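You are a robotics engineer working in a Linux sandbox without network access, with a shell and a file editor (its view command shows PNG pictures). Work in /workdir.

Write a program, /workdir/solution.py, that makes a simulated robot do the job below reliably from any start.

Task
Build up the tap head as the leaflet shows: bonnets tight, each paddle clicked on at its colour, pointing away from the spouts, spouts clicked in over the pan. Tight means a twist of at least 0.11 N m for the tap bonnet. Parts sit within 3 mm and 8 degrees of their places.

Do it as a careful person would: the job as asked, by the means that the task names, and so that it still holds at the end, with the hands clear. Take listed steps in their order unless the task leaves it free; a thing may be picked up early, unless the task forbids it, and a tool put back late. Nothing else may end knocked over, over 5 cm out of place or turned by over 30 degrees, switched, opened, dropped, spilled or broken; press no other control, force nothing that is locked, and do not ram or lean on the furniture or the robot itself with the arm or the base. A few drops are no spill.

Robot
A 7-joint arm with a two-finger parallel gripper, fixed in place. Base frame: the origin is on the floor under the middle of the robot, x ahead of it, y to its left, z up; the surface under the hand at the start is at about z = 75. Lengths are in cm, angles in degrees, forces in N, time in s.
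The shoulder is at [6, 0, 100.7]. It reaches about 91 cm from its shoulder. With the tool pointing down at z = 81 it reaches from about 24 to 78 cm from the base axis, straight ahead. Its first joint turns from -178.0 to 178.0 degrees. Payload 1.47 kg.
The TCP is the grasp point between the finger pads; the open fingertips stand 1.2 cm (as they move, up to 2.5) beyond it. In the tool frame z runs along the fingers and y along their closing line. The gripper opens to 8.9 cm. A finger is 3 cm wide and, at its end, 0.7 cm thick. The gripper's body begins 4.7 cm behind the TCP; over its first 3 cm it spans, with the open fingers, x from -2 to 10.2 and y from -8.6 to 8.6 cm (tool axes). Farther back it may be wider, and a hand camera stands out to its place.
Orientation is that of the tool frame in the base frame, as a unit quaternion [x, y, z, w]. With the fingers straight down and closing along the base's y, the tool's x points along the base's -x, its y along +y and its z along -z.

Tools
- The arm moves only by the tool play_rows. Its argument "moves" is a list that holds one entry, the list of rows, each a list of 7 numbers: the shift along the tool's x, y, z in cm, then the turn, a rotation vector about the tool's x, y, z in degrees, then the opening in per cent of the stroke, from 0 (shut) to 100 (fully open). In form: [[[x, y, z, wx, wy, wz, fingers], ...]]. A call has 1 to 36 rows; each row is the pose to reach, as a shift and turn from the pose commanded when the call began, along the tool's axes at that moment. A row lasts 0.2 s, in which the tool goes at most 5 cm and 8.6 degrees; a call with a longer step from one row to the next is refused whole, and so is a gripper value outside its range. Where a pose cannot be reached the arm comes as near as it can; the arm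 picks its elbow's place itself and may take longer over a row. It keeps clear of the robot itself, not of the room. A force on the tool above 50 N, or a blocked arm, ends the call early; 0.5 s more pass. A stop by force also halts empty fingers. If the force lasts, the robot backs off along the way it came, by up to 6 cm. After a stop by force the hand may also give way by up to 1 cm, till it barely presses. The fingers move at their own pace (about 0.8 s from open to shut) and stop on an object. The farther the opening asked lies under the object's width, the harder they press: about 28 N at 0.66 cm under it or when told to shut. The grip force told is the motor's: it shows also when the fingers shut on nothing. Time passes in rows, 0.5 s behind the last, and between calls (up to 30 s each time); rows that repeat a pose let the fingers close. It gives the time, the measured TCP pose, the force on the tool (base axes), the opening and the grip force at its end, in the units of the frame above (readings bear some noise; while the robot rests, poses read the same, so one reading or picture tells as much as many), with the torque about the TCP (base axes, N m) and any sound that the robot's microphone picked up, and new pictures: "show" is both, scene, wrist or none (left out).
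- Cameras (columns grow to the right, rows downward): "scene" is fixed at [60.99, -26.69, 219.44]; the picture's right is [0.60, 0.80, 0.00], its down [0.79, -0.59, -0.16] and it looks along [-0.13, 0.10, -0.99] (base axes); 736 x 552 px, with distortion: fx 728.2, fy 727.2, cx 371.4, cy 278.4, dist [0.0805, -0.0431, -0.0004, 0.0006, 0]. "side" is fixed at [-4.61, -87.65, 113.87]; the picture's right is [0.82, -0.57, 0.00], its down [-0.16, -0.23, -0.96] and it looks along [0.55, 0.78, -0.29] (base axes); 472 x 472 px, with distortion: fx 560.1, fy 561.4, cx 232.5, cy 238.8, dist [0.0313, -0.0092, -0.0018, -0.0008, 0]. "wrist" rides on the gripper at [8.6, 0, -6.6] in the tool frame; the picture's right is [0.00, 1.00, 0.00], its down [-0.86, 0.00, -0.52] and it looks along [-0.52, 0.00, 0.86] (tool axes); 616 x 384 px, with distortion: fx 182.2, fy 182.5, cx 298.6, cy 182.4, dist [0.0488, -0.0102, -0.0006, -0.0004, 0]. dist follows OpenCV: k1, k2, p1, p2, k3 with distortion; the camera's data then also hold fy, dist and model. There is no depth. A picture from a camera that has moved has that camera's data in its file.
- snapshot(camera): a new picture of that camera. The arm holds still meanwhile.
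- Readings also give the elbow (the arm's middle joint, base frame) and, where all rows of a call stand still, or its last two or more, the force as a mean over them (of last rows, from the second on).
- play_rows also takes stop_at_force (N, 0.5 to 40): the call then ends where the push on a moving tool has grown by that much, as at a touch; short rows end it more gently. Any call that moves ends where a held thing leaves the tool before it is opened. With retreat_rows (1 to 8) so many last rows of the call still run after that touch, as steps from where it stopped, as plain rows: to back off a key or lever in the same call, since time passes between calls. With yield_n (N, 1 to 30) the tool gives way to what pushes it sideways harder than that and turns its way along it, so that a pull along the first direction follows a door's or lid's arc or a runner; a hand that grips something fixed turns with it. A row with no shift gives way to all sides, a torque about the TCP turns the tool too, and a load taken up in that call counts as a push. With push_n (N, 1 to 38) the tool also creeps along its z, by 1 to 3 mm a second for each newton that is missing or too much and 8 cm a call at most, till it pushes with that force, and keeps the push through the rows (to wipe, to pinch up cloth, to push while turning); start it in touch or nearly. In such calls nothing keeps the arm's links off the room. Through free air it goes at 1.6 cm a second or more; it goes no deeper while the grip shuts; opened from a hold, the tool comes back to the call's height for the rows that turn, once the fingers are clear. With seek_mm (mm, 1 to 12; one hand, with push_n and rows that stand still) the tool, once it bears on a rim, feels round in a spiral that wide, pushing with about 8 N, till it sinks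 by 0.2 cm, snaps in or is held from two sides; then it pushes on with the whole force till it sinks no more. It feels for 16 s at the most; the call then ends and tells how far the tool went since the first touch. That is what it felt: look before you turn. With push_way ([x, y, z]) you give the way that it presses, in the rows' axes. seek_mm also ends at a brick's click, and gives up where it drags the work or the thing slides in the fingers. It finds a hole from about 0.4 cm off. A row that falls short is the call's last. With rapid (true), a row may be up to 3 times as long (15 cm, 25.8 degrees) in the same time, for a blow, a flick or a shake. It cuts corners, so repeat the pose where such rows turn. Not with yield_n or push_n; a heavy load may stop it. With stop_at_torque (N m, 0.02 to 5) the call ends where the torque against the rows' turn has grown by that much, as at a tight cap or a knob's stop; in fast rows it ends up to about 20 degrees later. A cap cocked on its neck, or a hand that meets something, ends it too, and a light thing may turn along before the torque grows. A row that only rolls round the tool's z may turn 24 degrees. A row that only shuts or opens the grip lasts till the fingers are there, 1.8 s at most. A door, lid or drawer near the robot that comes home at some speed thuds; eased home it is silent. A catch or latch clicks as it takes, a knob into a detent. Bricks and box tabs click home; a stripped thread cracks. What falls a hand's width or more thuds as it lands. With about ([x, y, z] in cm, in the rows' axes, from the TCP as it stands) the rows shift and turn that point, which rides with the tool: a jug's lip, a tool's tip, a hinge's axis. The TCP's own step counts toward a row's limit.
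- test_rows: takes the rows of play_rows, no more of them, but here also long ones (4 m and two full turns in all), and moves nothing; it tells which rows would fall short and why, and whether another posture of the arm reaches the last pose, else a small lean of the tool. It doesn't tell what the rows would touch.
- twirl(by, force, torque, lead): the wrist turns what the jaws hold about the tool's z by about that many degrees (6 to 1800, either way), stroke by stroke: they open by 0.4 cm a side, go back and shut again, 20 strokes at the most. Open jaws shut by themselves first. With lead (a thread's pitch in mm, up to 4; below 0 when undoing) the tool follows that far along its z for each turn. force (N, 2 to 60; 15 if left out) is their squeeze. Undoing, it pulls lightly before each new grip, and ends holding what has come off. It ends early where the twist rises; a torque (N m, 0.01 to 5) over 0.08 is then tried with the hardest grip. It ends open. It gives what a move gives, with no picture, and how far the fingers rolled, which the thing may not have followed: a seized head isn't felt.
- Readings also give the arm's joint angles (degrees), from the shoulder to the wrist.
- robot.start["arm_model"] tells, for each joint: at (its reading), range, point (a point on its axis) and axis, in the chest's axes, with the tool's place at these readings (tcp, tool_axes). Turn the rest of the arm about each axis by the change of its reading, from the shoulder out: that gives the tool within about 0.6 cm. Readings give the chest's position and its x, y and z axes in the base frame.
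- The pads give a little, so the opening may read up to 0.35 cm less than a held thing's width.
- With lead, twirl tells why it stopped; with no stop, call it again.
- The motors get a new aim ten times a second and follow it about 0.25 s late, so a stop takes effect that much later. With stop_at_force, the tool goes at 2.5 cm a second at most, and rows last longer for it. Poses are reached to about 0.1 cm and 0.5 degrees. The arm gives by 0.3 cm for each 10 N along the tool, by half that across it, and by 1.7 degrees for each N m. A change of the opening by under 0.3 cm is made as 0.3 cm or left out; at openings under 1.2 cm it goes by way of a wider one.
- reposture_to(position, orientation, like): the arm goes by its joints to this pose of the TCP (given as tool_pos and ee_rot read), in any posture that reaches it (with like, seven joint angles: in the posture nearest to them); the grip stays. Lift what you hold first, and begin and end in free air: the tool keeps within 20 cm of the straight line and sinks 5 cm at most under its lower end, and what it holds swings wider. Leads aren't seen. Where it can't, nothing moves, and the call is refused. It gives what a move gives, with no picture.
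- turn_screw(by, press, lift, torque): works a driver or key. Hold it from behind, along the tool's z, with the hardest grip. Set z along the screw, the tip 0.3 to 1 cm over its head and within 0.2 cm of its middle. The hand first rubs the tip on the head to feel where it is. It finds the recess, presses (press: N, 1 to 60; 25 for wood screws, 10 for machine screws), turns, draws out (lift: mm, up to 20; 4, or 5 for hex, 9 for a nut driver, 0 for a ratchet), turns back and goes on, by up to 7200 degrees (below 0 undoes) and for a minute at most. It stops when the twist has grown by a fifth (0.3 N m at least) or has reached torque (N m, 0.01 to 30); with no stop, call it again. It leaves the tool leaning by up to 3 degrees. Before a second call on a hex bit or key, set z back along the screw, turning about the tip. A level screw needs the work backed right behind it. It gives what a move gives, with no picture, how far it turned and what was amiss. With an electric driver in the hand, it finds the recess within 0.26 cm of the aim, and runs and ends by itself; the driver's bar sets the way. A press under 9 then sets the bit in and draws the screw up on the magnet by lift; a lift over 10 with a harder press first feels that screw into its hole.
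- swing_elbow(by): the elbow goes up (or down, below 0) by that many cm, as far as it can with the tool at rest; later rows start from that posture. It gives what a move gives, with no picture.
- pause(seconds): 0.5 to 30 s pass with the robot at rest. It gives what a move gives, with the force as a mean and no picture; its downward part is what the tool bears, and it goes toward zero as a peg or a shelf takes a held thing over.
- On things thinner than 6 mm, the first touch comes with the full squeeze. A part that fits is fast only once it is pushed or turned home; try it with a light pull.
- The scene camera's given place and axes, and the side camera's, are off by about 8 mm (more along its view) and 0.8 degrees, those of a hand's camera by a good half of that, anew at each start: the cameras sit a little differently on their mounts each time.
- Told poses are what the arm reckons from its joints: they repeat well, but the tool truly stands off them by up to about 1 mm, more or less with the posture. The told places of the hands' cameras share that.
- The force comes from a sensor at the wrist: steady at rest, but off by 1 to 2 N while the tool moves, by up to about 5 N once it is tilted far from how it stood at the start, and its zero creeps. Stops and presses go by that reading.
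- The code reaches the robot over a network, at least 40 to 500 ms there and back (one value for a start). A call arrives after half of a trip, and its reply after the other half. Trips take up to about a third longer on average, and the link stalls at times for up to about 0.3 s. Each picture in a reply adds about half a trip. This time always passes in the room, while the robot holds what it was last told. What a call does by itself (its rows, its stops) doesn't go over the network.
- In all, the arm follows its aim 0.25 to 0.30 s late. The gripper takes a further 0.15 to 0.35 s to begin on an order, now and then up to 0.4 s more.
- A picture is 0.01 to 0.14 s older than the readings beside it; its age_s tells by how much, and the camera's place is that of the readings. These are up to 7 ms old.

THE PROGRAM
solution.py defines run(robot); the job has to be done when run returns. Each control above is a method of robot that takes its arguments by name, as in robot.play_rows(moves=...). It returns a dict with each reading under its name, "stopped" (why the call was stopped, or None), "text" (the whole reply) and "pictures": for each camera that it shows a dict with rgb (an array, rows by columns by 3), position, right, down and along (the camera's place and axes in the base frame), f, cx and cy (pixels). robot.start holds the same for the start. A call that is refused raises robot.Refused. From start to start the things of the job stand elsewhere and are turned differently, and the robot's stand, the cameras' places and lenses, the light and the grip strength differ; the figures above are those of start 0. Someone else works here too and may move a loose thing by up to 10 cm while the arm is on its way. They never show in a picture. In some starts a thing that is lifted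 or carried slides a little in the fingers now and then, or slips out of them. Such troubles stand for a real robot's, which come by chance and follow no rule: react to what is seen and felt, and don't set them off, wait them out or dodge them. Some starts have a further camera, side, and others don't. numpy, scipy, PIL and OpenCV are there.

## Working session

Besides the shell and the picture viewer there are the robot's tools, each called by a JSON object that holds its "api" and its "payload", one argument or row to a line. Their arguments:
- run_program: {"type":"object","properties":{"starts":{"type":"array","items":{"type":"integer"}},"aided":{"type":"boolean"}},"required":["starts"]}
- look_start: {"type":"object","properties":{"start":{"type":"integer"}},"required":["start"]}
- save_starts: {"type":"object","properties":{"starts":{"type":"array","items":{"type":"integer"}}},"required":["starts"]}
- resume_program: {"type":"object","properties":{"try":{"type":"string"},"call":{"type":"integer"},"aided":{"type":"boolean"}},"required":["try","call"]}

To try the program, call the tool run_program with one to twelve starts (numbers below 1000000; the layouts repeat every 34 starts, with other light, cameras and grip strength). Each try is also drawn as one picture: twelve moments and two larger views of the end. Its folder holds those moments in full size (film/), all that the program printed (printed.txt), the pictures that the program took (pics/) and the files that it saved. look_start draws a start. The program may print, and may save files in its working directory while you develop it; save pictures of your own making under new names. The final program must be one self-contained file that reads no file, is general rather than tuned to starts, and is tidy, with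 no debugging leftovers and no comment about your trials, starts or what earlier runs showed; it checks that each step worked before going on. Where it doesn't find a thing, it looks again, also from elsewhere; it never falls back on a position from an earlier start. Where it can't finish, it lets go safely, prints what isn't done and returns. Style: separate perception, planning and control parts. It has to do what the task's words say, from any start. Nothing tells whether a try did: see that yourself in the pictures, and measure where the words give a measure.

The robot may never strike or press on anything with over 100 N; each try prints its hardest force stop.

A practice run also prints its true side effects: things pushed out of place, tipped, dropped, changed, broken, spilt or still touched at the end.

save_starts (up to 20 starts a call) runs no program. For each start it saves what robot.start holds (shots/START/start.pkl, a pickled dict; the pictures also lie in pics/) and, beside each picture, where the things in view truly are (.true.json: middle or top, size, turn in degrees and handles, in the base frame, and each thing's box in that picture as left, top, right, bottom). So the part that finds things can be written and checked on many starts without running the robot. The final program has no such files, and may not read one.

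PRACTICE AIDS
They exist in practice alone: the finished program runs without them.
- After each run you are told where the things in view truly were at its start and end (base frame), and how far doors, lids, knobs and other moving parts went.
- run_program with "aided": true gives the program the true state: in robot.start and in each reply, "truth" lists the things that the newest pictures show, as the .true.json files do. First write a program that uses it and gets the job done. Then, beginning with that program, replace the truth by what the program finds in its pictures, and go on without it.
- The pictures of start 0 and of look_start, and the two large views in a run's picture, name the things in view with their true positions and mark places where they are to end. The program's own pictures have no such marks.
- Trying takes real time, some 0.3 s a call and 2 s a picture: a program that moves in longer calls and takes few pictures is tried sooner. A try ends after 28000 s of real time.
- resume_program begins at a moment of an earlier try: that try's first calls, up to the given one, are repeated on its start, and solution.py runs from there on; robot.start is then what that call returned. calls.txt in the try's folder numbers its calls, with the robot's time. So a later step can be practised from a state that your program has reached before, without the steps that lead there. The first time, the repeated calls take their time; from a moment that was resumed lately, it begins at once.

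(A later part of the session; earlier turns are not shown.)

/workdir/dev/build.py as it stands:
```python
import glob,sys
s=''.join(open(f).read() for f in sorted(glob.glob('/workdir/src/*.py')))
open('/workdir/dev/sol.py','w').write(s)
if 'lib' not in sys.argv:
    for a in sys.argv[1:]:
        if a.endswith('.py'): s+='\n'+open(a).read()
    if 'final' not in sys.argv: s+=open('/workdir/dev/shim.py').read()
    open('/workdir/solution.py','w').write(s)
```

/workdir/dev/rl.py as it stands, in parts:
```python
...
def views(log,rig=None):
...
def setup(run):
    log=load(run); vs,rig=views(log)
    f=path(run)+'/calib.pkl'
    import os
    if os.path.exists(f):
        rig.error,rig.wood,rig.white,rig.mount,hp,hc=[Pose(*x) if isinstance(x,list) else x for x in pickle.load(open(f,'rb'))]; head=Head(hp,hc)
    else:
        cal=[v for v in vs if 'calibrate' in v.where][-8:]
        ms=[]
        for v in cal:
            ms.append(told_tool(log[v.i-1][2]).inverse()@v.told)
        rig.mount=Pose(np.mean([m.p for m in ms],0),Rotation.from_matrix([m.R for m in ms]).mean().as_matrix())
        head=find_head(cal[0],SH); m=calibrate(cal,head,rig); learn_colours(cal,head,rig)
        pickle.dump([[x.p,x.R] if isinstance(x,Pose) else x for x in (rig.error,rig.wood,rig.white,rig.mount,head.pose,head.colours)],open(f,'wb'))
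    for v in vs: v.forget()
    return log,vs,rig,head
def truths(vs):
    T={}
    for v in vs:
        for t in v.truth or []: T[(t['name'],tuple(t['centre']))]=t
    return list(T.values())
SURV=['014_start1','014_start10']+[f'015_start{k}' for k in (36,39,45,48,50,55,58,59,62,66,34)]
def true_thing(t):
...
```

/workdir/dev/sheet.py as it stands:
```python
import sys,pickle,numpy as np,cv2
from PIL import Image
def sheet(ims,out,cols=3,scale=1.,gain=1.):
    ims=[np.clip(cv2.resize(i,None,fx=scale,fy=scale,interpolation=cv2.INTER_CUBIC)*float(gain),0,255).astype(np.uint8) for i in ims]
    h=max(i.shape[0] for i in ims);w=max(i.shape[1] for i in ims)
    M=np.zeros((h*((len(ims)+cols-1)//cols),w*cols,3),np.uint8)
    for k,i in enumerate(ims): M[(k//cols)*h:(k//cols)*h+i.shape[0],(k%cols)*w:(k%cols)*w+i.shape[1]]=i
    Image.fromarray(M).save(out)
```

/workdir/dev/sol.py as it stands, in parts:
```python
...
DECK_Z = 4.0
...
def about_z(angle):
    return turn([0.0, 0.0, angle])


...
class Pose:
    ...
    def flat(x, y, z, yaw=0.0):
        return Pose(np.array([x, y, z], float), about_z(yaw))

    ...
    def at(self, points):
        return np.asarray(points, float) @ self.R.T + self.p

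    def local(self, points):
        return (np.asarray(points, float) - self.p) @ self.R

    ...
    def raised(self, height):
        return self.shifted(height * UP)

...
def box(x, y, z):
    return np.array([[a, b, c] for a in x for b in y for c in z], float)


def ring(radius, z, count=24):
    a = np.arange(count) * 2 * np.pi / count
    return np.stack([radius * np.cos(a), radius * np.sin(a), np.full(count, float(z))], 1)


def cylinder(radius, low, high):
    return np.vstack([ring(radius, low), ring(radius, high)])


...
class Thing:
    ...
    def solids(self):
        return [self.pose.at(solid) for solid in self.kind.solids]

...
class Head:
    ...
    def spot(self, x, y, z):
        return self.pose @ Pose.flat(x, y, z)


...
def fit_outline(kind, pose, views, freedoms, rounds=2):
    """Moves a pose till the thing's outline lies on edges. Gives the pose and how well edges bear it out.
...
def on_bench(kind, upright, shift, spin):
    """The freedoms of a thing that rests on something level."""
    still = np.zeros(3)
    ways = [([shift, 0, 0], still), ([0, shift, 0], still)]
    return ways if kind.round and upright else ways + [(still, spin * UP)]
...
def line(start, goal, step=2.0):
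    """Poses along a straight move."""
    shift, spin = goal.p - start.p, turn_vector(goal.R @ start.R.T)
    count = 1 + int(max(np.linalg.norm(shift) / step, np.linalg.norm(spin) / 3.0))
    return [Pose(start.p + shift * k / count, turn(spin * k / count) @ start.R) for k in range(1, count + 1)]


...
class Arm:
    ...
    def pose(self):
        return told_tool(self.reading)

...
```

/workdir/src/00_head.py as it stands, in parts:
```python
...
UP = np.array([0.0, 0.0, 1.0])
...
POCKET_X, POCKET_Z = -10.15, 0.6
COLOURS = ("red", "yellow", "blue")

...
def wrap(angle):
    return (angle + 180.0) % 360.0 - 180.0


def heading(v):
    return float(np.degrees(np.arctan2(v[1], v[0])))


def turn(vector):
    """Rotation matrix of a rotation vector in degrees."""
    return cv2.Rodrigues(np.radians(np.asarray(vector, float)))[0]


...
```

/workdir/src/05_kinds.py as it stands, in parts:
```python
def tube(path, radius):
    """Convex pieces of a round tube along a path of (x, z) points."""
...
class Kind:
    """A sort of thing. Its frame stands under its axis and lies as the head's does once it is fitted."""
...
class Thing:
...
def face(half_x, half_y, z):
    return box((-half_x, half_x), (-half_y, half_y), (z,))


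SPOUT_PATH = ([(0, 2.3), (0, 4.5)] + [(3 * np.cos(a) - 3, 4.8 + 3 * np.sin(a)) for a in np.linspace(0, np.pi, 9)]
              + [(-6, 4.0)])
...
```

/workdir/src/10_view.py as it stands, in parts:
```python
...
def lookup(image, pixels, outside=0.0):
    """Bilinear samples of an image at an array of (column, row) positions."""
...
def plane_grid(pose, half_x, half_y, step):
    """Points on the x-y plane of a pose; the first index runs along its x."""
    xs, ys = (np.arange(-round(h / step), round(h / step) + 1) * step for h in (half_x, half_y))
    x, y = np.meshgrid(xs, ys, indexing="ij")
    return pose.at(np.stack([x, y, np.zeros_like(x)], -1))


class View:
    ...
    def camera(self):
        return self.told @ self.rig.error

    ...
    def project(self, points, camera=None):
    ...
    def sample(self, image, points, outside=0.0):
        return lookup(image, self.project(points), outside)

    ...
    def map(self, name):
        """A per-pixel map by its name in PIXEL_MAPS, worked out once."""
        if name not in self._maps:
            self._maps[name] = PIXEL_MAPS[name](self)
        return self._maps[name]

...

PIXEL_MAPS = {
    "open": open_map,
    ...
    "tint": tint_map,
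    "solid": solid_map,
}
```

View /workdir/v/a.png

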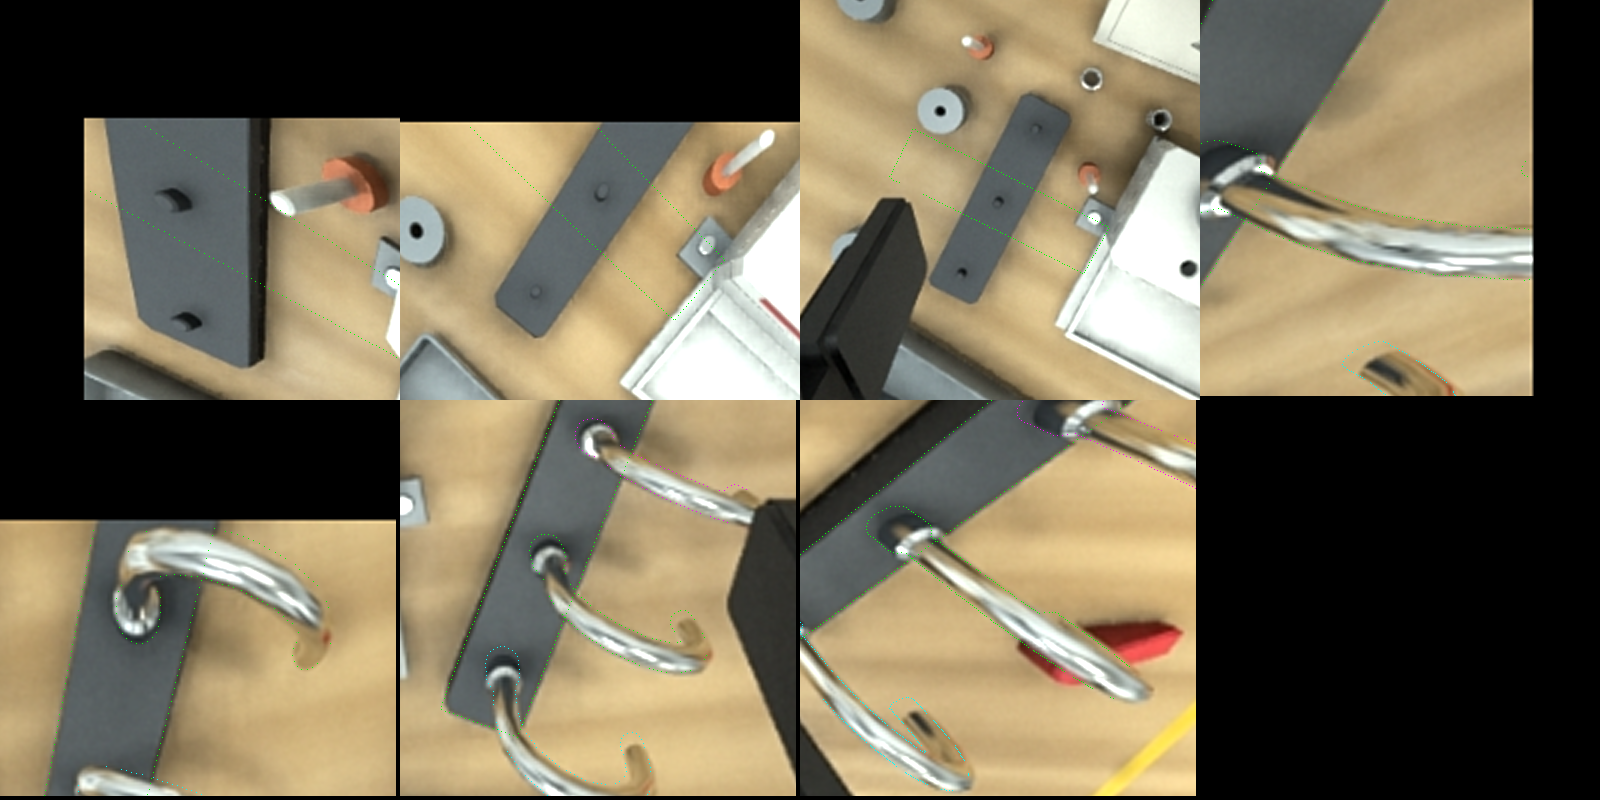

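```bash
cd /workdir; python - <<'E'
p='/workdir/src/05_kinds.py'; s=open(p).read()
a=s.index('SPOUT_PATH')
s=s[:a]+'''def slab(half_x, half_y, low, high):
    return box((-half_x, half_x), (-half_y, half_y), (low, high))


SPOUT_PATH = [(0, 2.3), (0, 4.6)] + [(3 * np.cos(a) - 3, 4.9 + 3 * np.sin(a)) for a in np.linspace(0, np.pi, 9)]
SPOUT_SOLIDS = [cylinder(0.5, 0, 1.7), cylinder(0.8, 1.7, 2.3)] + tube(SPOUT_PATH + [(-6, 4.4)], 0.5)
PLUNGER_SOLIDS = [cylinder(0.8, 0, 1.0), cylinder(0.3, 1.0, 4.6)]
PADDLE_SOLIDS = [cylinder(1.08, 0, 1.9),
                 np.vstack([box((0.5,), (-0.8, 0.8), (1.1, 1.8)), box((4.75,), (-0.8, 0.8), (0.3, 0.85))])]

PAN = Kind("pan", [slab(2.8, 12.0, 0, 2.0)], [[face(2.77, 11.97, 2.0)]])
GRILLE = Kind("grille", [slab(2.35, 11.55, 0, 1.7), slab(1.6, 0.3, 1.7, 3.2)], [[face(2.35, 11.52, 1.65)]])
PLUNGER = Kind("plunger", PLUNGER_SOLIDS, [PLUNGER_SOLIDS], round=True)
SPRING = Kind("spring", [cylinder(0.7, 0, 1.5)], [[cylinder(0.7, 0, 1.5)], [ring(0.52, 1.5)]], round=True)
BONNET = Kind("bonnet", [cylinder(1.57, 0, 1.8)],
              [[cylinder(1.57, 0, 1.8)], [ring(1.57, 1.8)], [ring(0.38, 1.8)]], round=True)
PADDLE = Kind("paddle", PADDLE_SOLIDS, [PADDLE_SOLIDS])
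SPOUT = Kind("spout", SPOUT_SOLIDS, [SPOUT_SOLIDS[1:]])
RACK = Kind("spout rack", [slab(2.0, 9.0, 0, 1.8)], [[face(2.0, 9.0, 1.8)]])
PEG_PLATE = Kind("peg plate", [slab(2.0, 8.0, 0, 1.0)], [[face(2.0, 8.0, 1.0)]])
RACK_HOLES = (-6.0, 0.0, 6.0)
SPOUT_LEAN = 3.0                                 # a spout leans toward its outlet in the rack's loose hole
HEAD_SOLIDS = [box((-5.95, 2.7), (-13.4, 13.4), (0, DECK_Z)), box((-13.6, -5.95), (-13.4, 13.4), (0, 1.3)),
               box((-6.0, -3.4), (-15.5, 15.5), (0, 0.7))]
'''
open(p,'w').write(s)
E
cat > src/30_bench.py <<'E'


# =============================================================================
# Perception: what lies on the bench
# =============================================================================

class Ground:
    """A map of the station from above, in the head's frame, put together from many views."""
    STEP = 0.2
    HALF = np.array([36.0, 62.0])

    def __init__(self, views, head):
        self.views, self.frame = views, head.spot(-5, 0, 0)
        points = plane_grid(self.frame.raised(0.6), *self.HALF, self.STEP)
        pixels = [view.project(points) for view in views]
        worth = np.array([lookup(view.map("open"), px) * steepness(view, points) for view, px in zip(views, pixels)])
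        order = np.argsort(-worth, 0)[:4]
        usable = np.take_along_axis(worth, order, 0) > 0.5

        def best(name):
            layers = np.array([lookup(view.map(name), px) for view, px in zip(views, pixels)])
            return np.take_along_axis(layers, order.reshape(order.shape + (1,) * (layers.ndim - 3)), 0)

        self.tint, self.light = best("tint")[0], best("light")[0]
        solid = np.where(usable, best("solid"), 1.0).min(0)
        yellow = (self.tint[..., 0] > 1.2) & (self.tint[..., 1] < -0.1)
        wide = cv2.morphologyEx((yellow & (solid > 0.5)).astype(np.uint8), cv2.MORPH_OPEN, disc(7))
        self.solid = np.where(yellow, solid * cv2.dilate(wide, disc(3)), solid).astype(np.float32)
        self.solid[(self.solid > 0.5).mean(1) > 0.9] = 0.0
        self.wood_light = float(np.median(self.light[solid < 0.1]))

    def cells(self, points):
        """(column, row) of some points."""
        return ((self.frame.local(points)[..., :2] + self.HALF) / self.STEP)[..., ::-1]

    def place(self, column, row, yaw=0.0):
        return self.frame @ Pose.flat(*(np.array([row, column]) * self.STEP - self.HALF), 0.0, yaw)

    def cover(self, solids, grow=0.0):
        return stamp(np.zeros(self.solid.shape, np.uint8), [self.cells(s) for s in solids], round(grow / self.STEP)) > 0

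    def erase(self, solids):
        self.solid[self.cover(solids, 0.3)] = 0.0

    def matches(self, kind, allowed, count):
        """The poses, best first, at which a kind's footprint stands out from the bench."""
        size = int(max(np.abs(s[:, :2]).max() for s in kind.solids) / self.STEP) + 8
        yaws = [0] if kind.round else range(0, 360, 10) if kind is PADDLE else range(0, 180, 3)
        scores = []
        for yaw in yaws:
            inside = stamp(np.zeros((2 * size + 1,) * 2, np.uint8),
                           [(s @ about_z(yaw).T)[:, 1::-1] * 0.94 / self.STEP + size for s in kind.solids], 0)
            band = cv2.dilate(inside, disc(9)) - cv2.dilate(inside, disc(5))
            scores.append(cv2.filter2D(self.solid * allowed, -1, inside / inside.sum())
                          - cv2.filter2D(self.solid, -1, 0.7 * band / band.sum()))
        score, yaw_index = np.max(scores, 0), np.argmax(scores, 0)
        found = []
        while len(found) < count and score.max() > 0.35:
            row, column = np.unravel_index(score.argmax(), score.shape)
            found.append((float(score.max()), Thing(kind, self.place(column, row, yaws[yaw_index[row, column]]))))
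            score[self.cover(found[-1][1].solids, 0.8)] = 0.0
        return found


def disc(width):
    return cv2.getStructuringElement(cv2.MORPH_ELLIPSE, (width, width))


def stamp(image, outlines, grow):
    for points in outlines:
        cv2.fillConvexPoly(image, cv2.convexHull(np.round(points * 16).astype(np.int32)), 1, shift=4)
    return cv2.dilate(image, disc(2 * grow + 1))


def steepness(view, points):
    rays = view.camera.p - points
    return rays[..., 2] / np.linalg.norm(rays, axis=-1)
E
python dev/build.py lib
cat > /tmp/a.py <<'E'
from rl import *
import time
ims=[]
for run in SURV:
    log,vs,rig,head=setup(run); sv=[v for v in vs if 'survey' in v.where or 'calibrate' in v.where]
    t=time.time(); g=Ground(sv,head); t=time.time()-t
    g.erase([head.pose.at(s) for s in HEAD_SOLIDS])
    ims.append(np.repeat(g.solid[::-1,::-1,None]*255,3,2))
print(t)
sheet(ims[:12],'v/a.png',3,1)
E
dev/py /tmp/a.py
```

```text
0.7104895114898682
```

View /workdir/v/a.png

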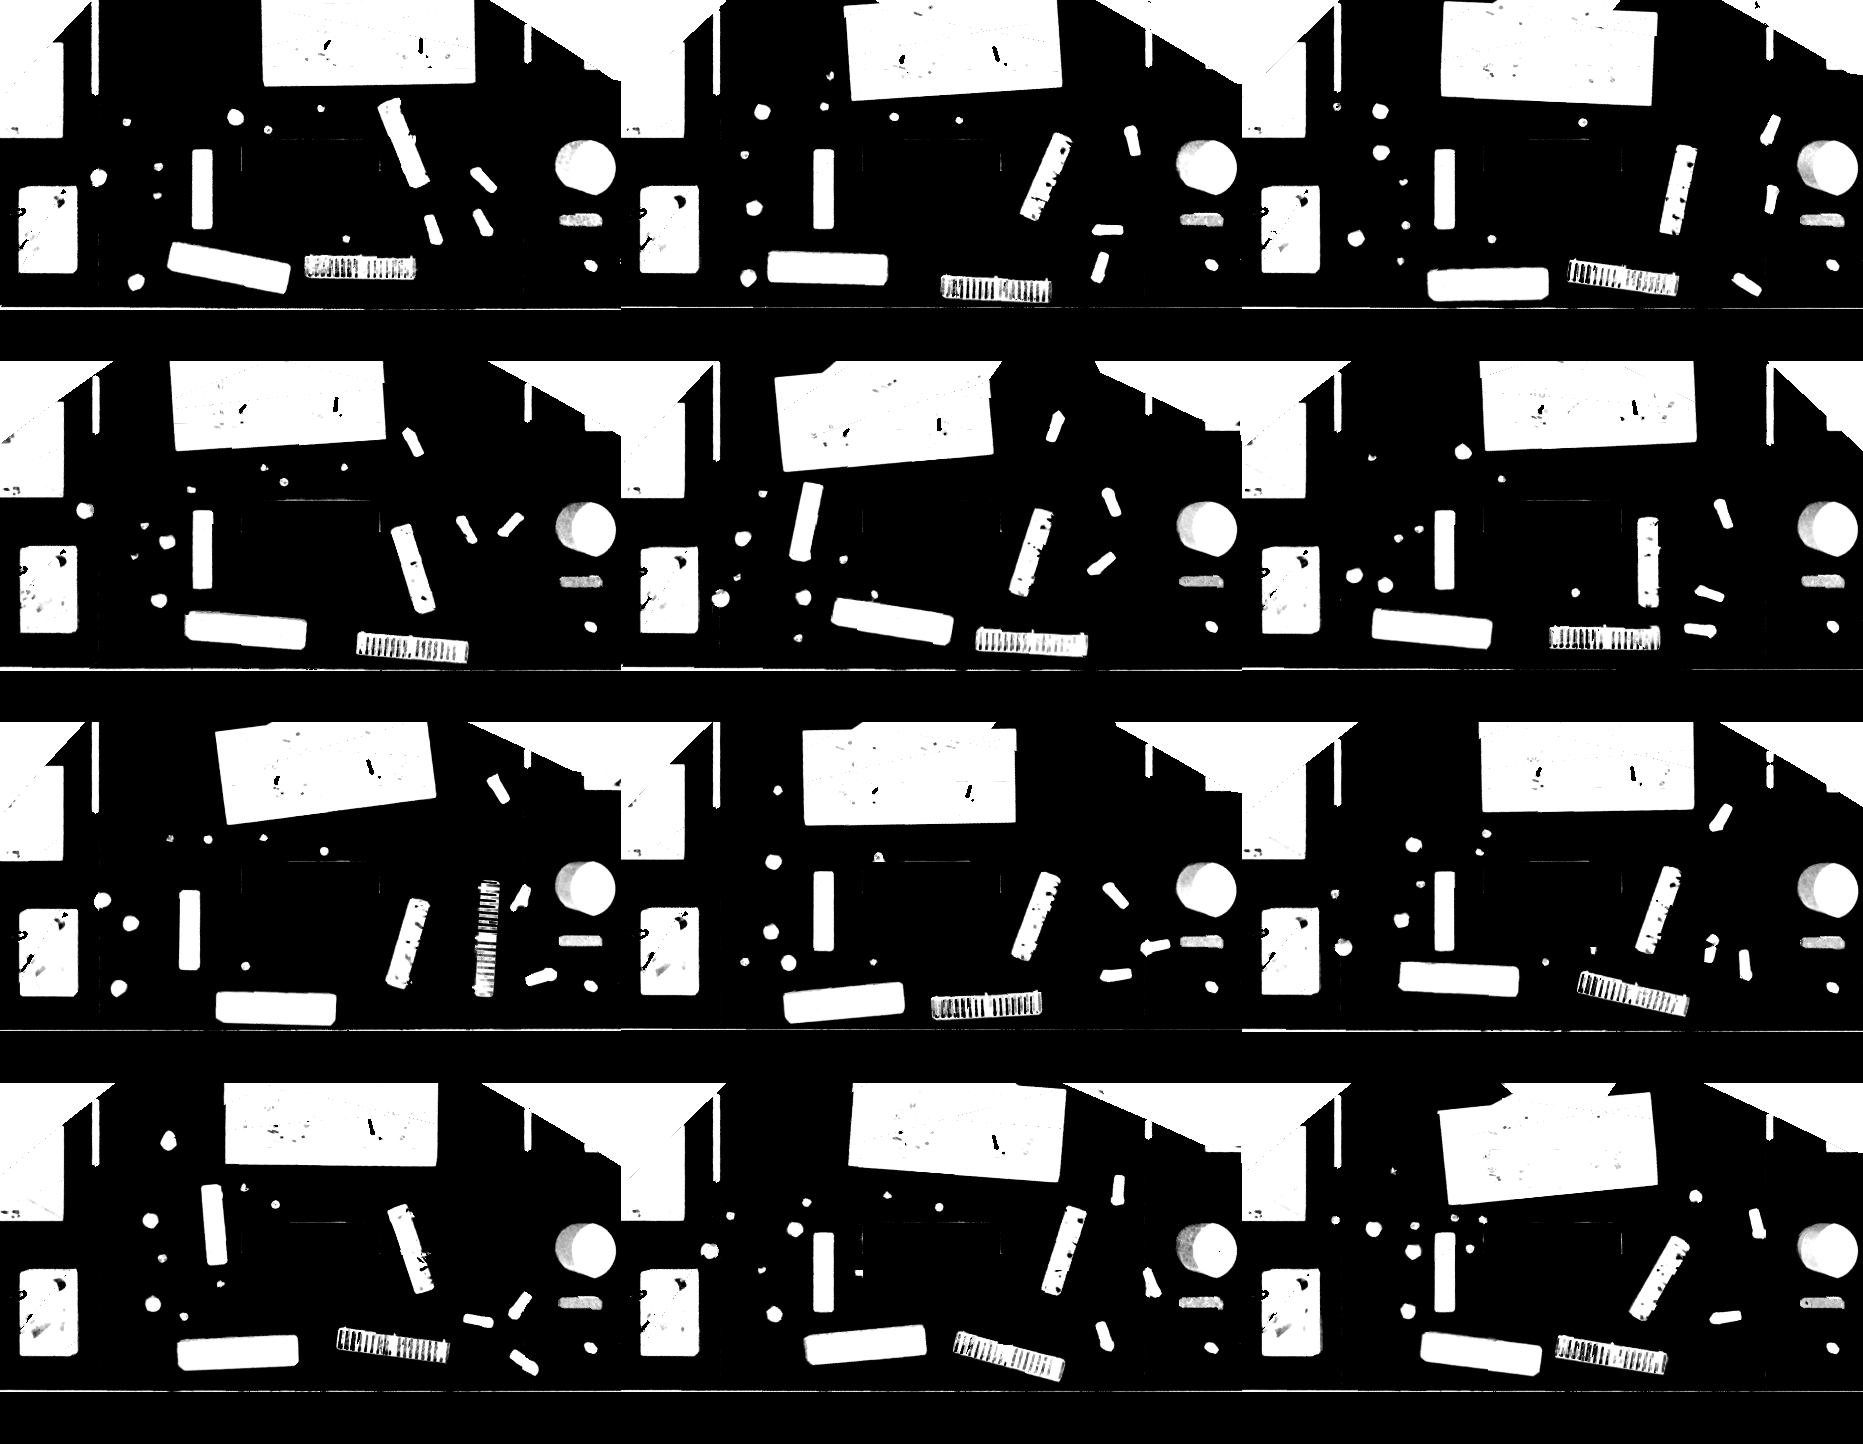

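```bash
cd /workdir; cat > src/30_bench.py <<'E'


# =============================================================================
# Perception: what lies on the bench
# =============================================================================

def disc(width):
    return cv2.getStructuringElement(cv2.MORPH_ELLIPSE, (width, width))


def stamp(shape, outlines, grow=0):
    image = np.zeros(shape, np.uint8)
    for points in outlines:
        cv2.fillConvexPoly(image, cv2.convexHull(np.round(points * 16).astype(np.int32)), 1, shift=4)
    return cv2.dilate(image, disc(2 * grow + 1))


def blobs(mask):
    """The (column, row) cells of each connected patch of a mask."""
    count, labels = cv2.connectedComponents(mask.astype(np.uint8))
    cells = np.argwhere(labels)
    return [cells[labels[tuple(cells.T)] == k, ::-1] for k in range(1, count)]


def steepness(view, points):
    rays = view.camera.p - points
    return rays[..., 2] / np.linalg.norm(rays, axis=-1)


def best_views(views, points, count=4):
    """The views that show some points best: whole, near and from above."""
    def worth(view):
        middle = points.mean(0)
        shown = (view.sample(view.map("open"), points) > 0.99).mean()
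        return shown ** 2 * max(steepness(view, middle) - 0.45, 0) / np.linalg.norm(view.camera.p - middle)

    return [view for view in sorted(views, key=worth, reverse=True)[:count] if worth(view) > 0]


class Grid:
    """Square cells over the station, laid out along the head's axes."""
    STEP = 0.2
    HALF = np.array([36.0, 62.0])
    SHAPE = tuple(2 * round(half / 0.2) + 1 for half in HALF)

    def __init__(self, head):
        self.frame = head.spot(-5, 0, 0)

    def cells(self, points):
        """(column, row) of some points."""
        return ((self.frame.local(points)[..., :2] + self.HALF) / self.STEP)[..., ::-1]

    def place(self, cell, yaw=0.0):
        return self.frame @ Pose.flat(*(np.asarray(cell)[::-1] * self.STEP - self.HALF), 0.0, yaw)

    def cover(self, solids, grow=0.0):
        return stamp(self.SHAPE, [self.cells(solid) for solid in solids], round(grow / self.STEP)) > 0


class Ground(Grid):
    """The footprints of all things: the cells where no good view sees wood. Known things get erased."""

    def __init__(self, views, head):
        super().__init__(head)
        points = plane_grid(self.frame.raised(0.6), *self.HALF, self.STEP)
        pixels = [view.project(points) for view in views]
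        worth = np.array([lookup(view.map("open"), px) * steepness(view, points) for view, px in zip(views, pixels)])
        order = np.argsort(-worth, 0)[:4]
        usable = np.take_along_axis(worth, order, 0) > 0.5

        def best(name):
            layers = np.array([lookup(view.map(name), px) for view, px in zip(views, pixels)])
            return np.take_along_axis(layers, order.reshape(order.shape + (1,) * (layers.ndim - 3)), 0)

        self.solid = np.where(usable, best("solid"), 1.0).min(0).astype(np.float32)
        self.light = best("light")[0]
        self.light /= np.median(self.light[self.solid < 0.1])
        self.colour = colour_masks(best("tint")[0] * usable[0, ..., None])
        yellow = (self.colour["yellow"] & (self.solid > 0.5)).astype(np.uint8)
        thick = cv2.dilate(cv2.erode(yellow, disc(9)), disc(53))
        tape = (yellow.mean(0) > 0.4) | (thick == 0)
        self.solid[self.colour["yellow"] & tape & ~beside_tape(yellow, tape)] = 0.0
        floor = (self.solid > 0.5).mean(1) > 0.9
        self.solid[np.convolve(floor, np.ones(7), "same") > 0] = 0.0
        self.on_bench = np.convolve(floor, np.ones(21), "same") == 0

    def erase(self, solids, grow=0.3):
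        self.solid[self.cover(solids, grow)] = 0.0

    def best_match(self, kind):
        """The pose at which a long thing's footprint stands out best, and how well."""
        solid = cv2.morphologyEx(self.solid, cv2.MORPH_CLOSE, disc(5))[::2, ::2]
        best = (0.0, None)
        for yaw in range(0, 180, 3):
            inside = stamp((73, 73), [(kind.solids[0] @ about_z(yaw).T)[:, 1::-1] * 0.95 / (2 * self.STEP) + 36])
            band = cv2.dilate(inside, disc(7)) - cv2.dilate(inside, disc(3))
            _, score, _, cell = cv2.minMaxLoc(cv2.filter2D(solid, -1, inside / inside.sum() - band / band.sum()))
            if score > best[0]:
                best = (score, self.place(2 * np.array(cell), yaw))
        return best

    def patches(self, colour, smallest, largest):
        """The middle of each footprint of a colour and an area, turned along its length."""
        mask = cv2.morphologyEx(self.solid * self.colour[colour], cv2.MORPH_CLOSE, disc(5))
        for cells in blobs(cv2.blur(mask, (3, 3)) > 0.35):
            if smallest < len(cells) * self.STEP ** 2 < largest:
                along = np.linalg.svd(cells - cells.mean(0), full_matrices=False)[2][0]
                yield self.place(cells.mean(0), heading(along[::-1]))


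def beside_tape(yellow, tape):
    """Cells of a tape line on which something yellow lies: it shows on a side of the line."""
    return cv2.dilate(cv2.erode(yellow * ~tape, disc(3)), np.ones((1, 17), np.uint8)) > 0


def colour_masks(tint):
    u, v = np.moveaxis(tint, -1, 0)
    return {"red": v > 1.5, "orange": (v > 0.25) & (v <= 1.5), "yellow": (u > 1.2) & (v < -0.1),
            "blue": u < -0.9, "grey": (u > -0.9) & (u < 1.2) & (np.abs(v) <= 0.25)}


def take_leaflet(ground):
    """The solid of the leaflet, which leans back at 60 degrees from its front edge; None if there is none."""
    solid = cv2.morphologyEx((ground.solid > 0.5).astype(np.uint8), cv2.MORPH_OPEN, np.ones((25, 25), np.uint8))
    columns = np.abs(np.arange(Grid.SHAPE[1]) * Grid.STEP - Grid.HALF[1]) < STATION_HALF_WIDTH - 2
    patches = blobs(solid * columns * (np.arange(Grid.SHAPE[0]) > Grid.SHAPE[0] // 2)[:, None])
    cells = max(patches, key=len, default=[])
    if len(cells) * Grid.STEP ** 2 < 300:
        return None
    front = np.array([(c, cells[cells[:, 0] == c, 1].min()) for c in np.unique(cells[:, 0])])
    front = front[front[:, 1] < front[:, 1].min() + 60]
    dy, dx, *middle = cv2.fitLine(front[10:-10].astype(np.float32), cv2.DIST_WELSCH, 0, 0.01, 0.01).ravel()
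    edge = ground.place(middle, heading([dx * np.sign(dy), abs(dy)]) - 90)
    spread = edge.local([ground.place(cell).p for cell in front])
    sides = spread[np.abs(spread[:, 0]) < 2, 1]
    return edge, (sides.min() - 0.5, sides.max() + 0.5)


def settle(kind, guesses, views, shift=0.5, spin=8.0):
    """The best of some guessed poses after fitting, as (support, thing)."""
    best = (0.0, None)
    for guess in guesses:
        thing = Thing(kind, guess)
        seen = best_views(views, np.vstack(thing.solids)[::3])
        if seen:
            thing.pose, support = fit_outline(kind, guess, seen, on_bench(kind, thing.upright, shift, spin))
            best = max(best, (support, thing), key=lambda entry: entry[0])
    return best


def odd_spots(views, surface, half_x, half_y):
    """Places where something small stands out from an even surface, lighter or darker."""
    points = plane_grid(surface.raised(0.8), half_x, half_y, 0.15)
    layers = []
    for view in best_views(views, points[::8, ::8].reshape(-1, 3), 5):
        log = np.log(view.sample(view.map("light"), points) + 6)
        odd = np.minimum(np.abs(log - np.median(log)), 0.7)
        layers.append(np.where(view.sample(view.map("open"), points) > 0.99, cv2.blur(odd, (7, 7)), 0.7))
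    odd = np.sort(layers, 0)[min(1, len(layers) - 1)] if layers else np.zeros(points.shape[:2])
    peaks = (odd == cv2.dilate(odd, disc(17))) & (odd > 0.17)
    return [Pose(point - 0.8 * UP, surface.R) for point in points[peaks]]


def spouts_in(rack, views):
    """The spouts that stand in a rack."""
    found = []
    for hole in RACK_HOLES:
        guesses = [rack.pose @ Pose.flat(0, hole, 0.1, yaw) @ Pose(np.zeros(3), turn([0, -SPOUT_LEAN, 0]))
                   for yaw in range(0, 360, 10)]
        arch = np.array([[x, 0, z] for x, z in SPOUT_PATH[3:-1]])
        seen = best_views(views, guesses[0].p + ring(4, 7, 8), 6)
        shine = [np.mean([view.sample(view.map("shine"), pose.at(arch)) for view in seen]) for pose in guesses]
        guess = guesses[int(np.argmax(shine))]
        pose, support = fit_outline(SPOUT, guess, seen, [(np.zeros(3), 8 * UP)])
        found.append((max(shine) / np.median(shine), support, Thing(SPOUT, pose)))
    return found
E
python - <<'E'
p='/workdir/src/10_view.py'; s=open(p).read()
s=s.replace('''PIXEL_MAPS = {''','''def shine_map(view):
    """High on thin streaks, light or dark, such as chrome shows."""
    light = view.map("light")
    streaks = np.abs(light - cv2.medianBlur(light.astype(np.uint8), 15)) / view.map("level")
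    return cv2.GaussianBlur(np.minimum(streaks, 0.5), (0, 0), 1.5)


PIXEL_MAPS = {''').replace('''    "solid": solid_map,
''','''    "solid": solid_map,
    "shine": shine_map,
''')
open(p,'w').write(s)
p='/workdir/src/00_head.py'; s=open(p).read()
s=s.replace('''COLOURS = (''','''STATION_HALF_WIDTH = 44.0                        # tape lines part it from the next stations
COLOURS = (''')
open(p,'w').write(s)
E
python dev/build.py lib
cat > /tmp/a.py <<'E'
from rl import *
import time
for run in SURV:
    log,vs,rig,head=setup(run); sv=[v for v in vs if 'survey' in v.where or 'calibrate' in v.where]
    T=[true_thing(t) for t in truths(vs)]
    def err(th):
        c=[np.linalg.norm((np.vstack(t.solids).mean(0)-np.vstack(th.solids).mean(0))[:2]) for t in T if t.kind is th.kind]
        return f"{min(c):.1f}" if c and min(c)<3 else 'X'+str(head.pose.local(th.pose.p)[:2].round().astype(int).tolist())
    t0=time.time(); g=Ground(sv,head)
    g.erase([head.pose.at(s) for s in HEAD_SOLIDS],.5)
    L=take_leaflet(g); out=[f"L {head.pose.local(L[0].p)[0]:.0f} {wrap(L[0].yaw-head.pose.yaw):.0f} w{L[1][1]-L[1][0]:.1f}"]
    g.erase([L[0].at(box((0,25),L[1],(0,)))])
    big={}
    for k in (PAN,GRILLE,RACK,PEG_PLATE):
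        sc,p=g.best_match(k); s,th=settle(k,[p],sv,.6,3); li=np.median(g.light[g.cover(th.solids)]); g.erase(th.solids); big[k]=th
        out.append(f"{k.name[:4]} {sc:.2f} {s:.2f} l{li:.2f} {err(th) if k in (PAN,GRILLE) else ''}")
    out.append('\n   ')
    for c in COLOURS:
        for p in g.patches(c,4,16):
            s,th=settle(PADDLE,[p@Pose.flat(0,0,0,y)@Pose.flat(-1.7,0,0) for y in (0,180)],sv); out.append(f"{c[0]} {s:.2f} {err(th)}"); g.erase(th.solids)
    for k,c,a,b in ((PLUNGER,'orange',.4,4),(BONNET,'grey',5,12),(SPRING,'grey',.15,4)):
        out.append(k.name[:2].upper())
        for p in list(g.patches(c,a,b)):
            s,th=settle(k,[p],sv); out.append(f"{s:.2f} {err(th)}")
            if s>.3: g.erase(th.solids)
    out.append('\n    pocket')
    for p in odd_spots(sv,head.spot(POCKET_X,0,POCKET_Z),3.2,12.4):
        s,th=settle(SPRING,[p],sv); out.append(f"{s:.2f} {err(th)}")
    out.append('plate')
    for p in odd_spots(sv,big[PEG_PLATE].pose.raised(1),1.2,7.2):
        s,th=settle(SPRING,[p],sv); out.append(f"{s:.2f} {err(th)}")
    out.append('true '+str([(round(t.pose.p[2]-75,1),t.upright) for t in T if t.kind is SPRING]).replace('np.float64','').replace('np.',''))
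    out+=[f"sp {a:.1f} {s:.2f} {err(th)}" for a,s,th in spouts_in(big[RACK],sv)]
    print(run[4:],f"{time.time()-t0:.1f}s",' | '.join(out))
E
dev/py /tmp/a.py
```

```text
start1 3.0s L 14 1 w43.2 | pan 0.94 0.53 l0.94 0.1 | gril 0.85 0.43 l0.52 0.2 | spou 0.92 0.39 l0.50  | peg  0.95 0.50 l0.58  | 
    | r 0.65 0.1 | r 0.64 X[6, 59] | y 0.67 0.0 | b 0.77 0.0 | b 0.61 X[8, 58] | PL | 0.27 X[-22, -56] | 0.28 X[-22, -56] | 0.16 X[-15, 51] | 0.51 0.2 | 0.44 0.0 | 0.51 0.2 | BO | 0.62 0.2 | 0.70 0.2 | 0.60 0.1 | SP | 0.28 X[-27, 6] | 0.20 X[-27, 7] | 0.19 X[-26, 9] | 0.20 X[-26, 11] | 0.21 X[-26, 12] | 0.52 0.1 | 0.38 X[-11, 58] | 0.51 0.1 | 0.26 X[3, -21] | 0.55 0.0 | 0.22 X[11, -18] | 
    pocket | 0.30 X[-13, -12] | 0.25 X[-13, -9] | 0.23 X[-13, -3] | 0.24 X[-13, 0] | 0.25 X[-13, 2] | 0.25 X[-13, 4] | 0.30 X[-13, 11] | 0.20 X[-7, -12] | 0.18 X[-8, 12] | plate | 0.20 X[0, 22] | 0.15 X[-12, 22] | true [((0.0), True_), ((0.0), True_), ((0.0), True_)] | sp 2.6 0.43 X[8, -16] | sp 3.0 0.42 0.2 | sp 2.5 0.43 0.1
start10 2.9s L 12 3 w42.9 | pan 0.96 0.58 l1.00 0.0 | gril 0.84 0.48 l0.48 0.1 | spou 0.95 0.47 l0.55  | peg  0.94 0.55 l0.57  | 
    | r 0.68 0.1 | r 0.67 X[6, 59] | y 0.77 0.1 | b 0.72 0.1 | b 0.67 X[8, 58] | PL | 0.28 X[-22, -56] | 0.28 X[-22, -56] | 0.12 X[-15, 51] | 0.50 0.1 | 0.53 0.1 | 0.55 0.1 | BO | 0.65 0.1 | 0.64 0.1 | 0.60 0.1 | SP | 0.27 X[-29, -22] | 0.23 X[-29, -21] | 0.25 X[-29, -19] | 0.27 X[-29, -16] | 0.26 X[-29, -11] | 0.23 X[-29, -8] | 0.23 X[-25, 14] | 0.29 X[-25, 23] | 0.27 X[-25, 30] | 0.53 0.0 | 0.53 0.1 | 
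    pocket | 0.28 X[-13, -12] | 0.22 X[-13, -8] | 0.21 X[-13, -6] | 0.21 X[-13, -1] | 0.21 X[-13, 2] | 0.21 X[-13, 5] | 0.29 1.4 | 0.23 0.2 | 0.19 X[-8, -12] | 0.17 X[-8, 12] | 0.11 X[-7, 7] | plate | 0.21 X[0, 22] | true [((1.3), False_), ((0.0), True_), ((0.0), True_)] | sp 3.8 0.43 X[1, -25] | sp 3.8 0.43 0.1 | sp 3.3 0.43 0.1
start36 2.7s L 11 -3 w43.0 | pan 0.97 0.51 l0.91 0.1 | gril 0.84 0.47 l0.51 0.1 | spou 0.96 0.39 l0.57  | peg  0.94 0.48 l0.59  | 
    | r 0.70 0.1 | r 0.61 X[6, 59] | y 0.61 0.1 | b 0.71 0.1 | b 0.60 X[8, 58] | PL | 0.44 0.0 | 0.45 0.0 | 0.52 0.0 | 0.39 X[7, 58] | BO | 0.62 0.1 | 0.55 0.1 | 0.55 0.0 | SP | 0.18 X[-28, -21] | 0.17 X[-28, -20] | 0.18 X[-28, -18] | 0.48 0.1 | 0.48 0.1 | 0.59 0.0 | 
    pocket | 0.26 X[-13, -12] | 0.18 X[-13, -1] | 0.24 X[-13, 11] | 0.16 X[-7, -12] | 0.15 X[-8, 12] | plate | true [((0.0), True_), ((0.0), True_), ((0.0), True_)] | sp 5.1 0.34 X[-1, -26] | sp 3.3 0.35 0.2 | sp 3.7 0.38 0.2
start39 3.1s L 14 3 w42.8 | pan 0.94 0.51 l0.96 0.1 | gril 0.89 0.48 l0.43 0.3 | spou 0.94 0.39 l0.49  | peg  0.90 0.44 l0.59  | 
    | r 0.61 0.2 | r 0.51 X[7, 62] | y 0.59 0.3 | b 0.52 X[8, 58] | b 0.75 0.1 | PL | 0.27 X[-22, -56] | 0.36 0.5 | 0.40 0.2 | 0.51 0.2 | BO | 0.51 0.1 | 0.49 0.1 | 0.59 0.1 | SP | 0.15 X[-31, 58] | 0.15 X[-31, 60] | 0.21 X[-29, -19] | 0.19 X[-26, 4] | 0.18 X[-26, 7] | 0.19 X[-25, 9] | 0.19 X[-25, 11] | 0.48 0.2 | 0.50 0.2 | 0.49 0.1 | 
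    pocket | 0.26 X[-13, -12] | 0.20 X[-13, -9] | 0.19 X[-13, -1] | 0.27 X[-13, 12] | 0.19 X[-8, -12] | 0.17 X[-8, 12] | 0.10 X[-7, -6] | 0.09 X[-7, -4] | 0.10 X[-7, 1] | plate | 0.18 X[0, 21] | true [((0.0), True_), ((0.0), True_), ((0.0), True_)] | sp 2.4 0.35 X[-5, -19] | sp 2.4 0.38 0.2 | sp 2.8 0.39 0.1
start45 3.7s L 11 4 w42.8 | pan 0.95 0.41 l0.90 0.2 | gril 0.87 0.42 l0.51 0.1 | spou 0.93 0.41 l0.55  | peg  0.94 0.42 l0.53  | 
    | r 0.60 0.0 | r 0.62 X[7, 62] | y 0.59 0.1 | b 0.65 X[8, 58] | b 0.74 0.1 | PL | 0.43 0.3 | 0.24 X[-22, -56] | 0.25 X[-22, -56] | 0.41 0.1 | 0.41 0.2 | BO | 0.53 0.1 | 0.51 0.0 | 0.50 0.1 | 0.09 X[30, -13] | SP | 0.14 X[-31, 60] | 0.13 X[-29, 62] | 0.16 X[-28, -26] | 0.19 X[-27, -21] | 0.26 X[-26, -19] | 0.27 X[-26, -15] | 0.27 X[-26, -11] | 0.16 X[-25, -2] | 0.15 X[-24, 5] | 0.15 X[-23, 7] | 0.16 X[-23, 9] | 0.16 X[-23, 13] | 0.22 0.4 | 0.47 0.1 | 
    pocket | 0.23 X[-13, -12] | 0.20 X[-13, -8] | 0.20 X[-13, -6] | 0.18 X[-13, -2] | 0.19 X[-13, 2] | 0.18 X[-13, 6] | 0.18 X[-13, 9] | 0.22 2.7 | 0.16 X[-8, -12] | 0.13 X[-8, 12] | plate | 0.21 1.2 | true [((0.0), True_), ((0.7), False_), ((1.0), True_)] | sp 3.6 0.32 X[-1, -22] | sp 2.8 0.30 0.1 | sp 3.1 0.35 0.1
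start48 2.9s L 14 2 w43.0 | pan 0.98 0.49 l0.97 0.0 | gril 0.81 0.46 l0.49 0.1 | spou 0.92 0.38 l0.56  | peg  0.90 0.48 l0.60  | 
    | r 0.65 0.1 | r 0.46 X[6, 59] | y 0.68 0.2 | b 0.76 0.1 | b 0.44 X[8, 58] | PL | 0.30 X[-22, -56] | 0.47 0.2 | 0.40 0.2 | 0.41 0.1 | 0.34 X[7, 57] | BO | 0.54 0.0 | 0.58 0.2 | 0.51 0.1 | SP | 0.21 X[-26, 16] | 0.22 X[-25, 22] | 0.21 X[-25, 24] | 0.24 X[-25, 26] | 0.23 X[-24, 28] | 0.23 X[-24, 30] | 0.23 X[-24, 32] | 0.24 X[-24, 34] | 0.42 0.1 | 0.48 0.2 | 
    pocket | 0.25 X[-13, 12] | 0.25 X[-13, -11] | 0.17 X[-8, -12] | 0.18 X[-8, 12] | 0.09 X[-7, -6] | 0.26 0.1 | 0.16 1.0 | 0.09 X[-7, 8] | plate | 0.17 X[0, 22] | true [((0.0), True_), ((0.0), True_), ((1.2), True_)] | sp 2.5 0.35 X[-3, -19] | sp 2.7 0.37 0.1 | sp 3.0 0.40 0.1
start50 2.8s L 13 7 w42.6 | pan 0.99 0.53 l0.94 0.1 | gril 0.69 0.23 l0.63 X[-14, -19] | spou 0.85 0.25 l0.55  | peg  0.72 0.34 l0.47  | 
    | r 0.69 0.2 | r 0.64 X[6, 59] | y 0.61 0.1 | b 0.62 X[8, 58] | b 0.68 0.1 | PL | 0.26 X[-20, -49] | 0.47 0.1 | 0.37 X[-8, 49] | 0.46 0.1 | 0.50 0.1 | BO | 0.62 0.1 | 0.11 X[-10, 26] | 0.62 0.1 | 0.67 0.0 | SP | 0.27 X[-12, -50] | 0.33 X[-7, 43] | 0.52 0.1 | 0.51 0.0 | 0.20 X[18, -39] | 
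    pocket | 0.25 X[-13, -12] | 0.19 X[-13, 0] | 0.20 X[-13, 3] | 0.27 X[-13, 12] | 0.17 X[-8, -12] | 0.15 X[-8, 12] | 0.07 X[-7, -4] | plate | 0.27 X[-20, -36] | 0.34 X[-21, -35] | 0.21 X[-13, -33] | true [((0.0), True_), ((1.0), True_), ((0.0), True_)] | sp 2.0 0.10 X[-5, 23] | sp 1.7 0.08 X[-11, 23] | sp 1.7 0.07 X[-17, 24]
start55 3.3s L 11 1 w43.0 | pan 0.96 0.60 l0.98 0.0 | gril 0.82 0.53 l0.52 0.1 | spou 0.94 0.48 l0.56  | peg  0.94 0.56 l0.59  | 
    | r 0.71 0.1 | r 0.65 X[6, 59] | y 0.69 0.1 | b 0.82 0.1 | b 0.64 X[8, 58] | PL | 0.25 X[-22, -56] | 0.25 X[-22, -56] | 0.50 0.1 | 0.33 X[-8, 50] | 0.47 0.1 | 0.45 0.2 | BO | 0.62 0.1 | 0.61 0.1 | 0.61 0.1 | SP | 0.22 X[-28, -4] | 0.26 X[-27, -12] | 0.20 X[-28, -9] | 0.21 X[-28, -7] | 0.21 X[-28, -19] | 0.33 X[-27, -16] | 0.51 0.0 | 
    pocket | 0.26 X[-13, -12] | 0.27 X[-13, 12] | 0.27 0.2 | 0.18 X[-11, 12] | 0.25 0.2 | 0.18 X[-8, -12] | 0.15 X[-8, 12] | plate | 0.18 X[0, 22] | true [((1.3), False_), ((1.3), False_), ((0.0), True_)] | sp 4.3 0.40 X[-2, -23] | sp 3.1 0.38 0.2 | sp 3.1 0.43 0.1
start58 3.0s L 13 1 w43.2 | pan 0.98 0.52 l0.93 0.1 | gril 0.81 0.48 l0.47 0.2 | spou 0.91 0.41 l0.51  | peg  0.90 0.45 l0.58  | 
    | r 0.62 0.1 | r 0.49 X[7, 62] | y 0.62 0.1 | b 0.56 X[8, 58] | b 0.70 0.1 | PL | 0.27 X[-22, -56] | 0.48 0.1 | 0.43 0.3 | 0.46 0.1 | BO | 0.60 0.1 | 0.53 0.1 | 0.49 0.1 | SP | 0.18 X[-23, 10] | 0.47 0.2 | 0.31 0.3 | 0.29 X[-13, -51] | 0.43 0.1 | 0.29 X[11, -35] | 
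    pocket | 0.24 X[-13, -12] | 0.19 1.6 | 0.24 X[-13, 11] | 0.17 X[-8, -12] | 0.14 X[-8, 12] | 0.09 X[-7, -6] | plate | 0.17 X[-1, 22] | true [((0.0), True_), ((0.0), True_), ((0.7), False_)] | sp 4.0 0.32 X[-1, -23] | sp 3.3 0.34 0.1 | sp 2.9 0.35 0.1
start59 3.3s L 15 -0 w43.2 | pan 0.95 0.51 l0.95 0.1 | gril 0.78 0.48 l0.49 0.2 | spou 0.93 0.40 l0.49  | peg  0.96 0.49 l0.53  | 
    | r 0.70 0.2 | r 0.50 X[6, 59] | y 0.73 0.0 | b 0.80 0.1 | b 0.56 X[8, 58] | PL | 0.25 X[-26, -45] | 0.29 X[-22, -56] | 0.46 0.0 | 0.45 0.1 | 0.50 0.0 | 0.33 X[7, 58] | BO | 0.15 X[-27, 15] | 0.56 0.0 | 0.53 0.1 | 0.52 0.1 | SP | 0.28 X[-25, 3] | 0.51 0.1 | 0.29 X[-3, -23] | 0.20 X[5, -21] | 0.46 0.1 | 0.22 X[20, 28] | 
    pocket | 0.25 X[-13, -12] | 0.20 X[-13, -5] | 0.18 X[-13, -3] | 0.23 X[-13, 11] | 0.15 X[-8, 12] | 0.17 X[-8, -12] | 0.08 X[-7, 6] | 0.08 X[-7, -9] | 0.08 X[-7, -6] | 0.08 X[-7, 8] | plate | 0.38 0.1 | 0.09 X[3, 18] | true [((1.0), True_), ((0.0), True_), ((0.0), True_)] | sp 4.2 0.37 X[4, -18] | sp 3.0 0.38 0.1 | sp 2.8 0.38 0.1
start62 3.2s L 13 -4 w42.8 | pan 0.97 0.53 l0.87 0.1 | gril 0.88 0.50 l0.46 0.1 | spou 0.94 0.43 l0.54  | peg  0.95 0.48 l0.53  | 
    | r 0.65 0.1 | r 0.61 X[6, 59] | b 0.74 0.1 | b 0.61 X[8, 58] | PL | 0.11 X[-15, 51] | 0.31 X[-9, 50] | 0.49 0.2 | 0.47 0.0 | 0.37 X[7, 58] | 0.50 0.2 | 0.20 X[31, -32] | BO | 0.59 0.1 | 0.65 0.1 | 0.54 0.1 | SP | 0.24 X[-29, -25] | 0.28 X[-27, -24] | 0.21 X[-28, -23] | 0.19 X[-28, -21] | 0.18 X[-27, -20] | 0.19 X[-25, 17] | 0.24 X[-24, 12] | 0.19 X[-25, 14] | 0.20 X[-23, 8] | 0.17 X[-24, 10] | 0.19 X[-23, 3] | 0.20 X[-23, 6] | 0.31 0.0 | 0.52 0.1 | 0.51 0.2 | 
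    pocket | 0.20 X[-13, -9] | 0.22 X[-13, -6] | 0.21 X[-13, -3] | 0.21 X[-13, -1] | 0.21 X[-13, 0] | 0.20 X[-13, 2] | 0.27 X[-13, -12] | 0.24 X[-13, 11] | 0.21 X[-7, -12] | 0.18 2.8 | 0.11 X[-7, 7] | plate | 0.14 X[-12, 21] | true [((0.7), False_), ((0.0), True_), ((0.0), True_)] | sp 3.8 0.40 X[3, -28] | sp 3.6 0.37 0.2 | sp 3.6 0.38 0.2
start66 3.1s L 9 6 w42.8 | pan 0.95 0.54 l0.98 0.0 | gril 0.82 0.49 l0.54 0.0 | spou 0.91 0.46 l0.57  | peg  0.94 0.53 l0.58  | 
    | r 0.72 0.1 | r 0.57 X[7, 62] | y 0.63 0.1 | b 0.74 0.1 | b 0.63 X[8, 58] | PL | 0.27 X[-22, -56] | 0.27 X[-22, -56] | 0.47 0.1 | 0.46 0.2 | 0.50 0.2 | BO | 0.58 0.1 | 0.59 0.1 | 0.53 0.1 | SP | 0.18 X[-26, 8] | 0.39 0.1 | 0.48 0.2 | 0.47 0.3 | 
    pocket | 0.24 X[-13, -12] | 0.19 X[-13, 2] | 0.17 X[-13, 4] | 0.18 X[-13, 8] | 0.23 X[-13, 11] | 0.16 X[-10, 12] | 0.14 X[-8, 12] | 0.17 X[-8, -12] | 0.08 X[-7, 7] | plate | 0.17 X[0, 21] | true [((0.0), True_), ((0.0), True_), ((0.0), True_)] | sp 2.9 0.35 X[-3, -24] | sp 2.8 0.34 0.2 | sp 2.6 0.39 0.1
start34 3.2s L 15 -8 w42.6 | pan 0.95 0.52 l0.93 0.1 | gril 0.73 0.52 l0.44 0.1 | spou 0.93 0.41 l0.47  | peg  0.93 0.52 l0.57  | 
    | r 0.63 0.1 | r 0.54 X[6, 59] | y 0.67 0.0 | b 0.75 0.0 | b 0.46 X[7, 58] | PL | 0.31 X[-22, -56] | 0.42 X[5, 58] | 0.42 0.1 | 0.48 0.1 | 0.46 0.1 | BO | 0.19 X[-28, 15] | 0.55 0.1 | 0.54 0.0 | 0.55 0.1 | SP | 0.51 0.1 | 0.46 0.1 | 
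    pocket | 0.19 2.8 | 0.18 X[-13, -5] | 0.22 2.3 | 0.26 X[-12, 12] | 0.31 0.1 | 0.16 X[-8, -12] | 0.14 X[-8, 12] | plate | 0.17 X[0, 21] | true [((0.0), True_), ((0.0), True_), ((0.6), True_)] | sp 4.3 0.37 X[5, -20] | sp 2.8 0.40 0.1 | sp 2.6 0.38 0.2
```

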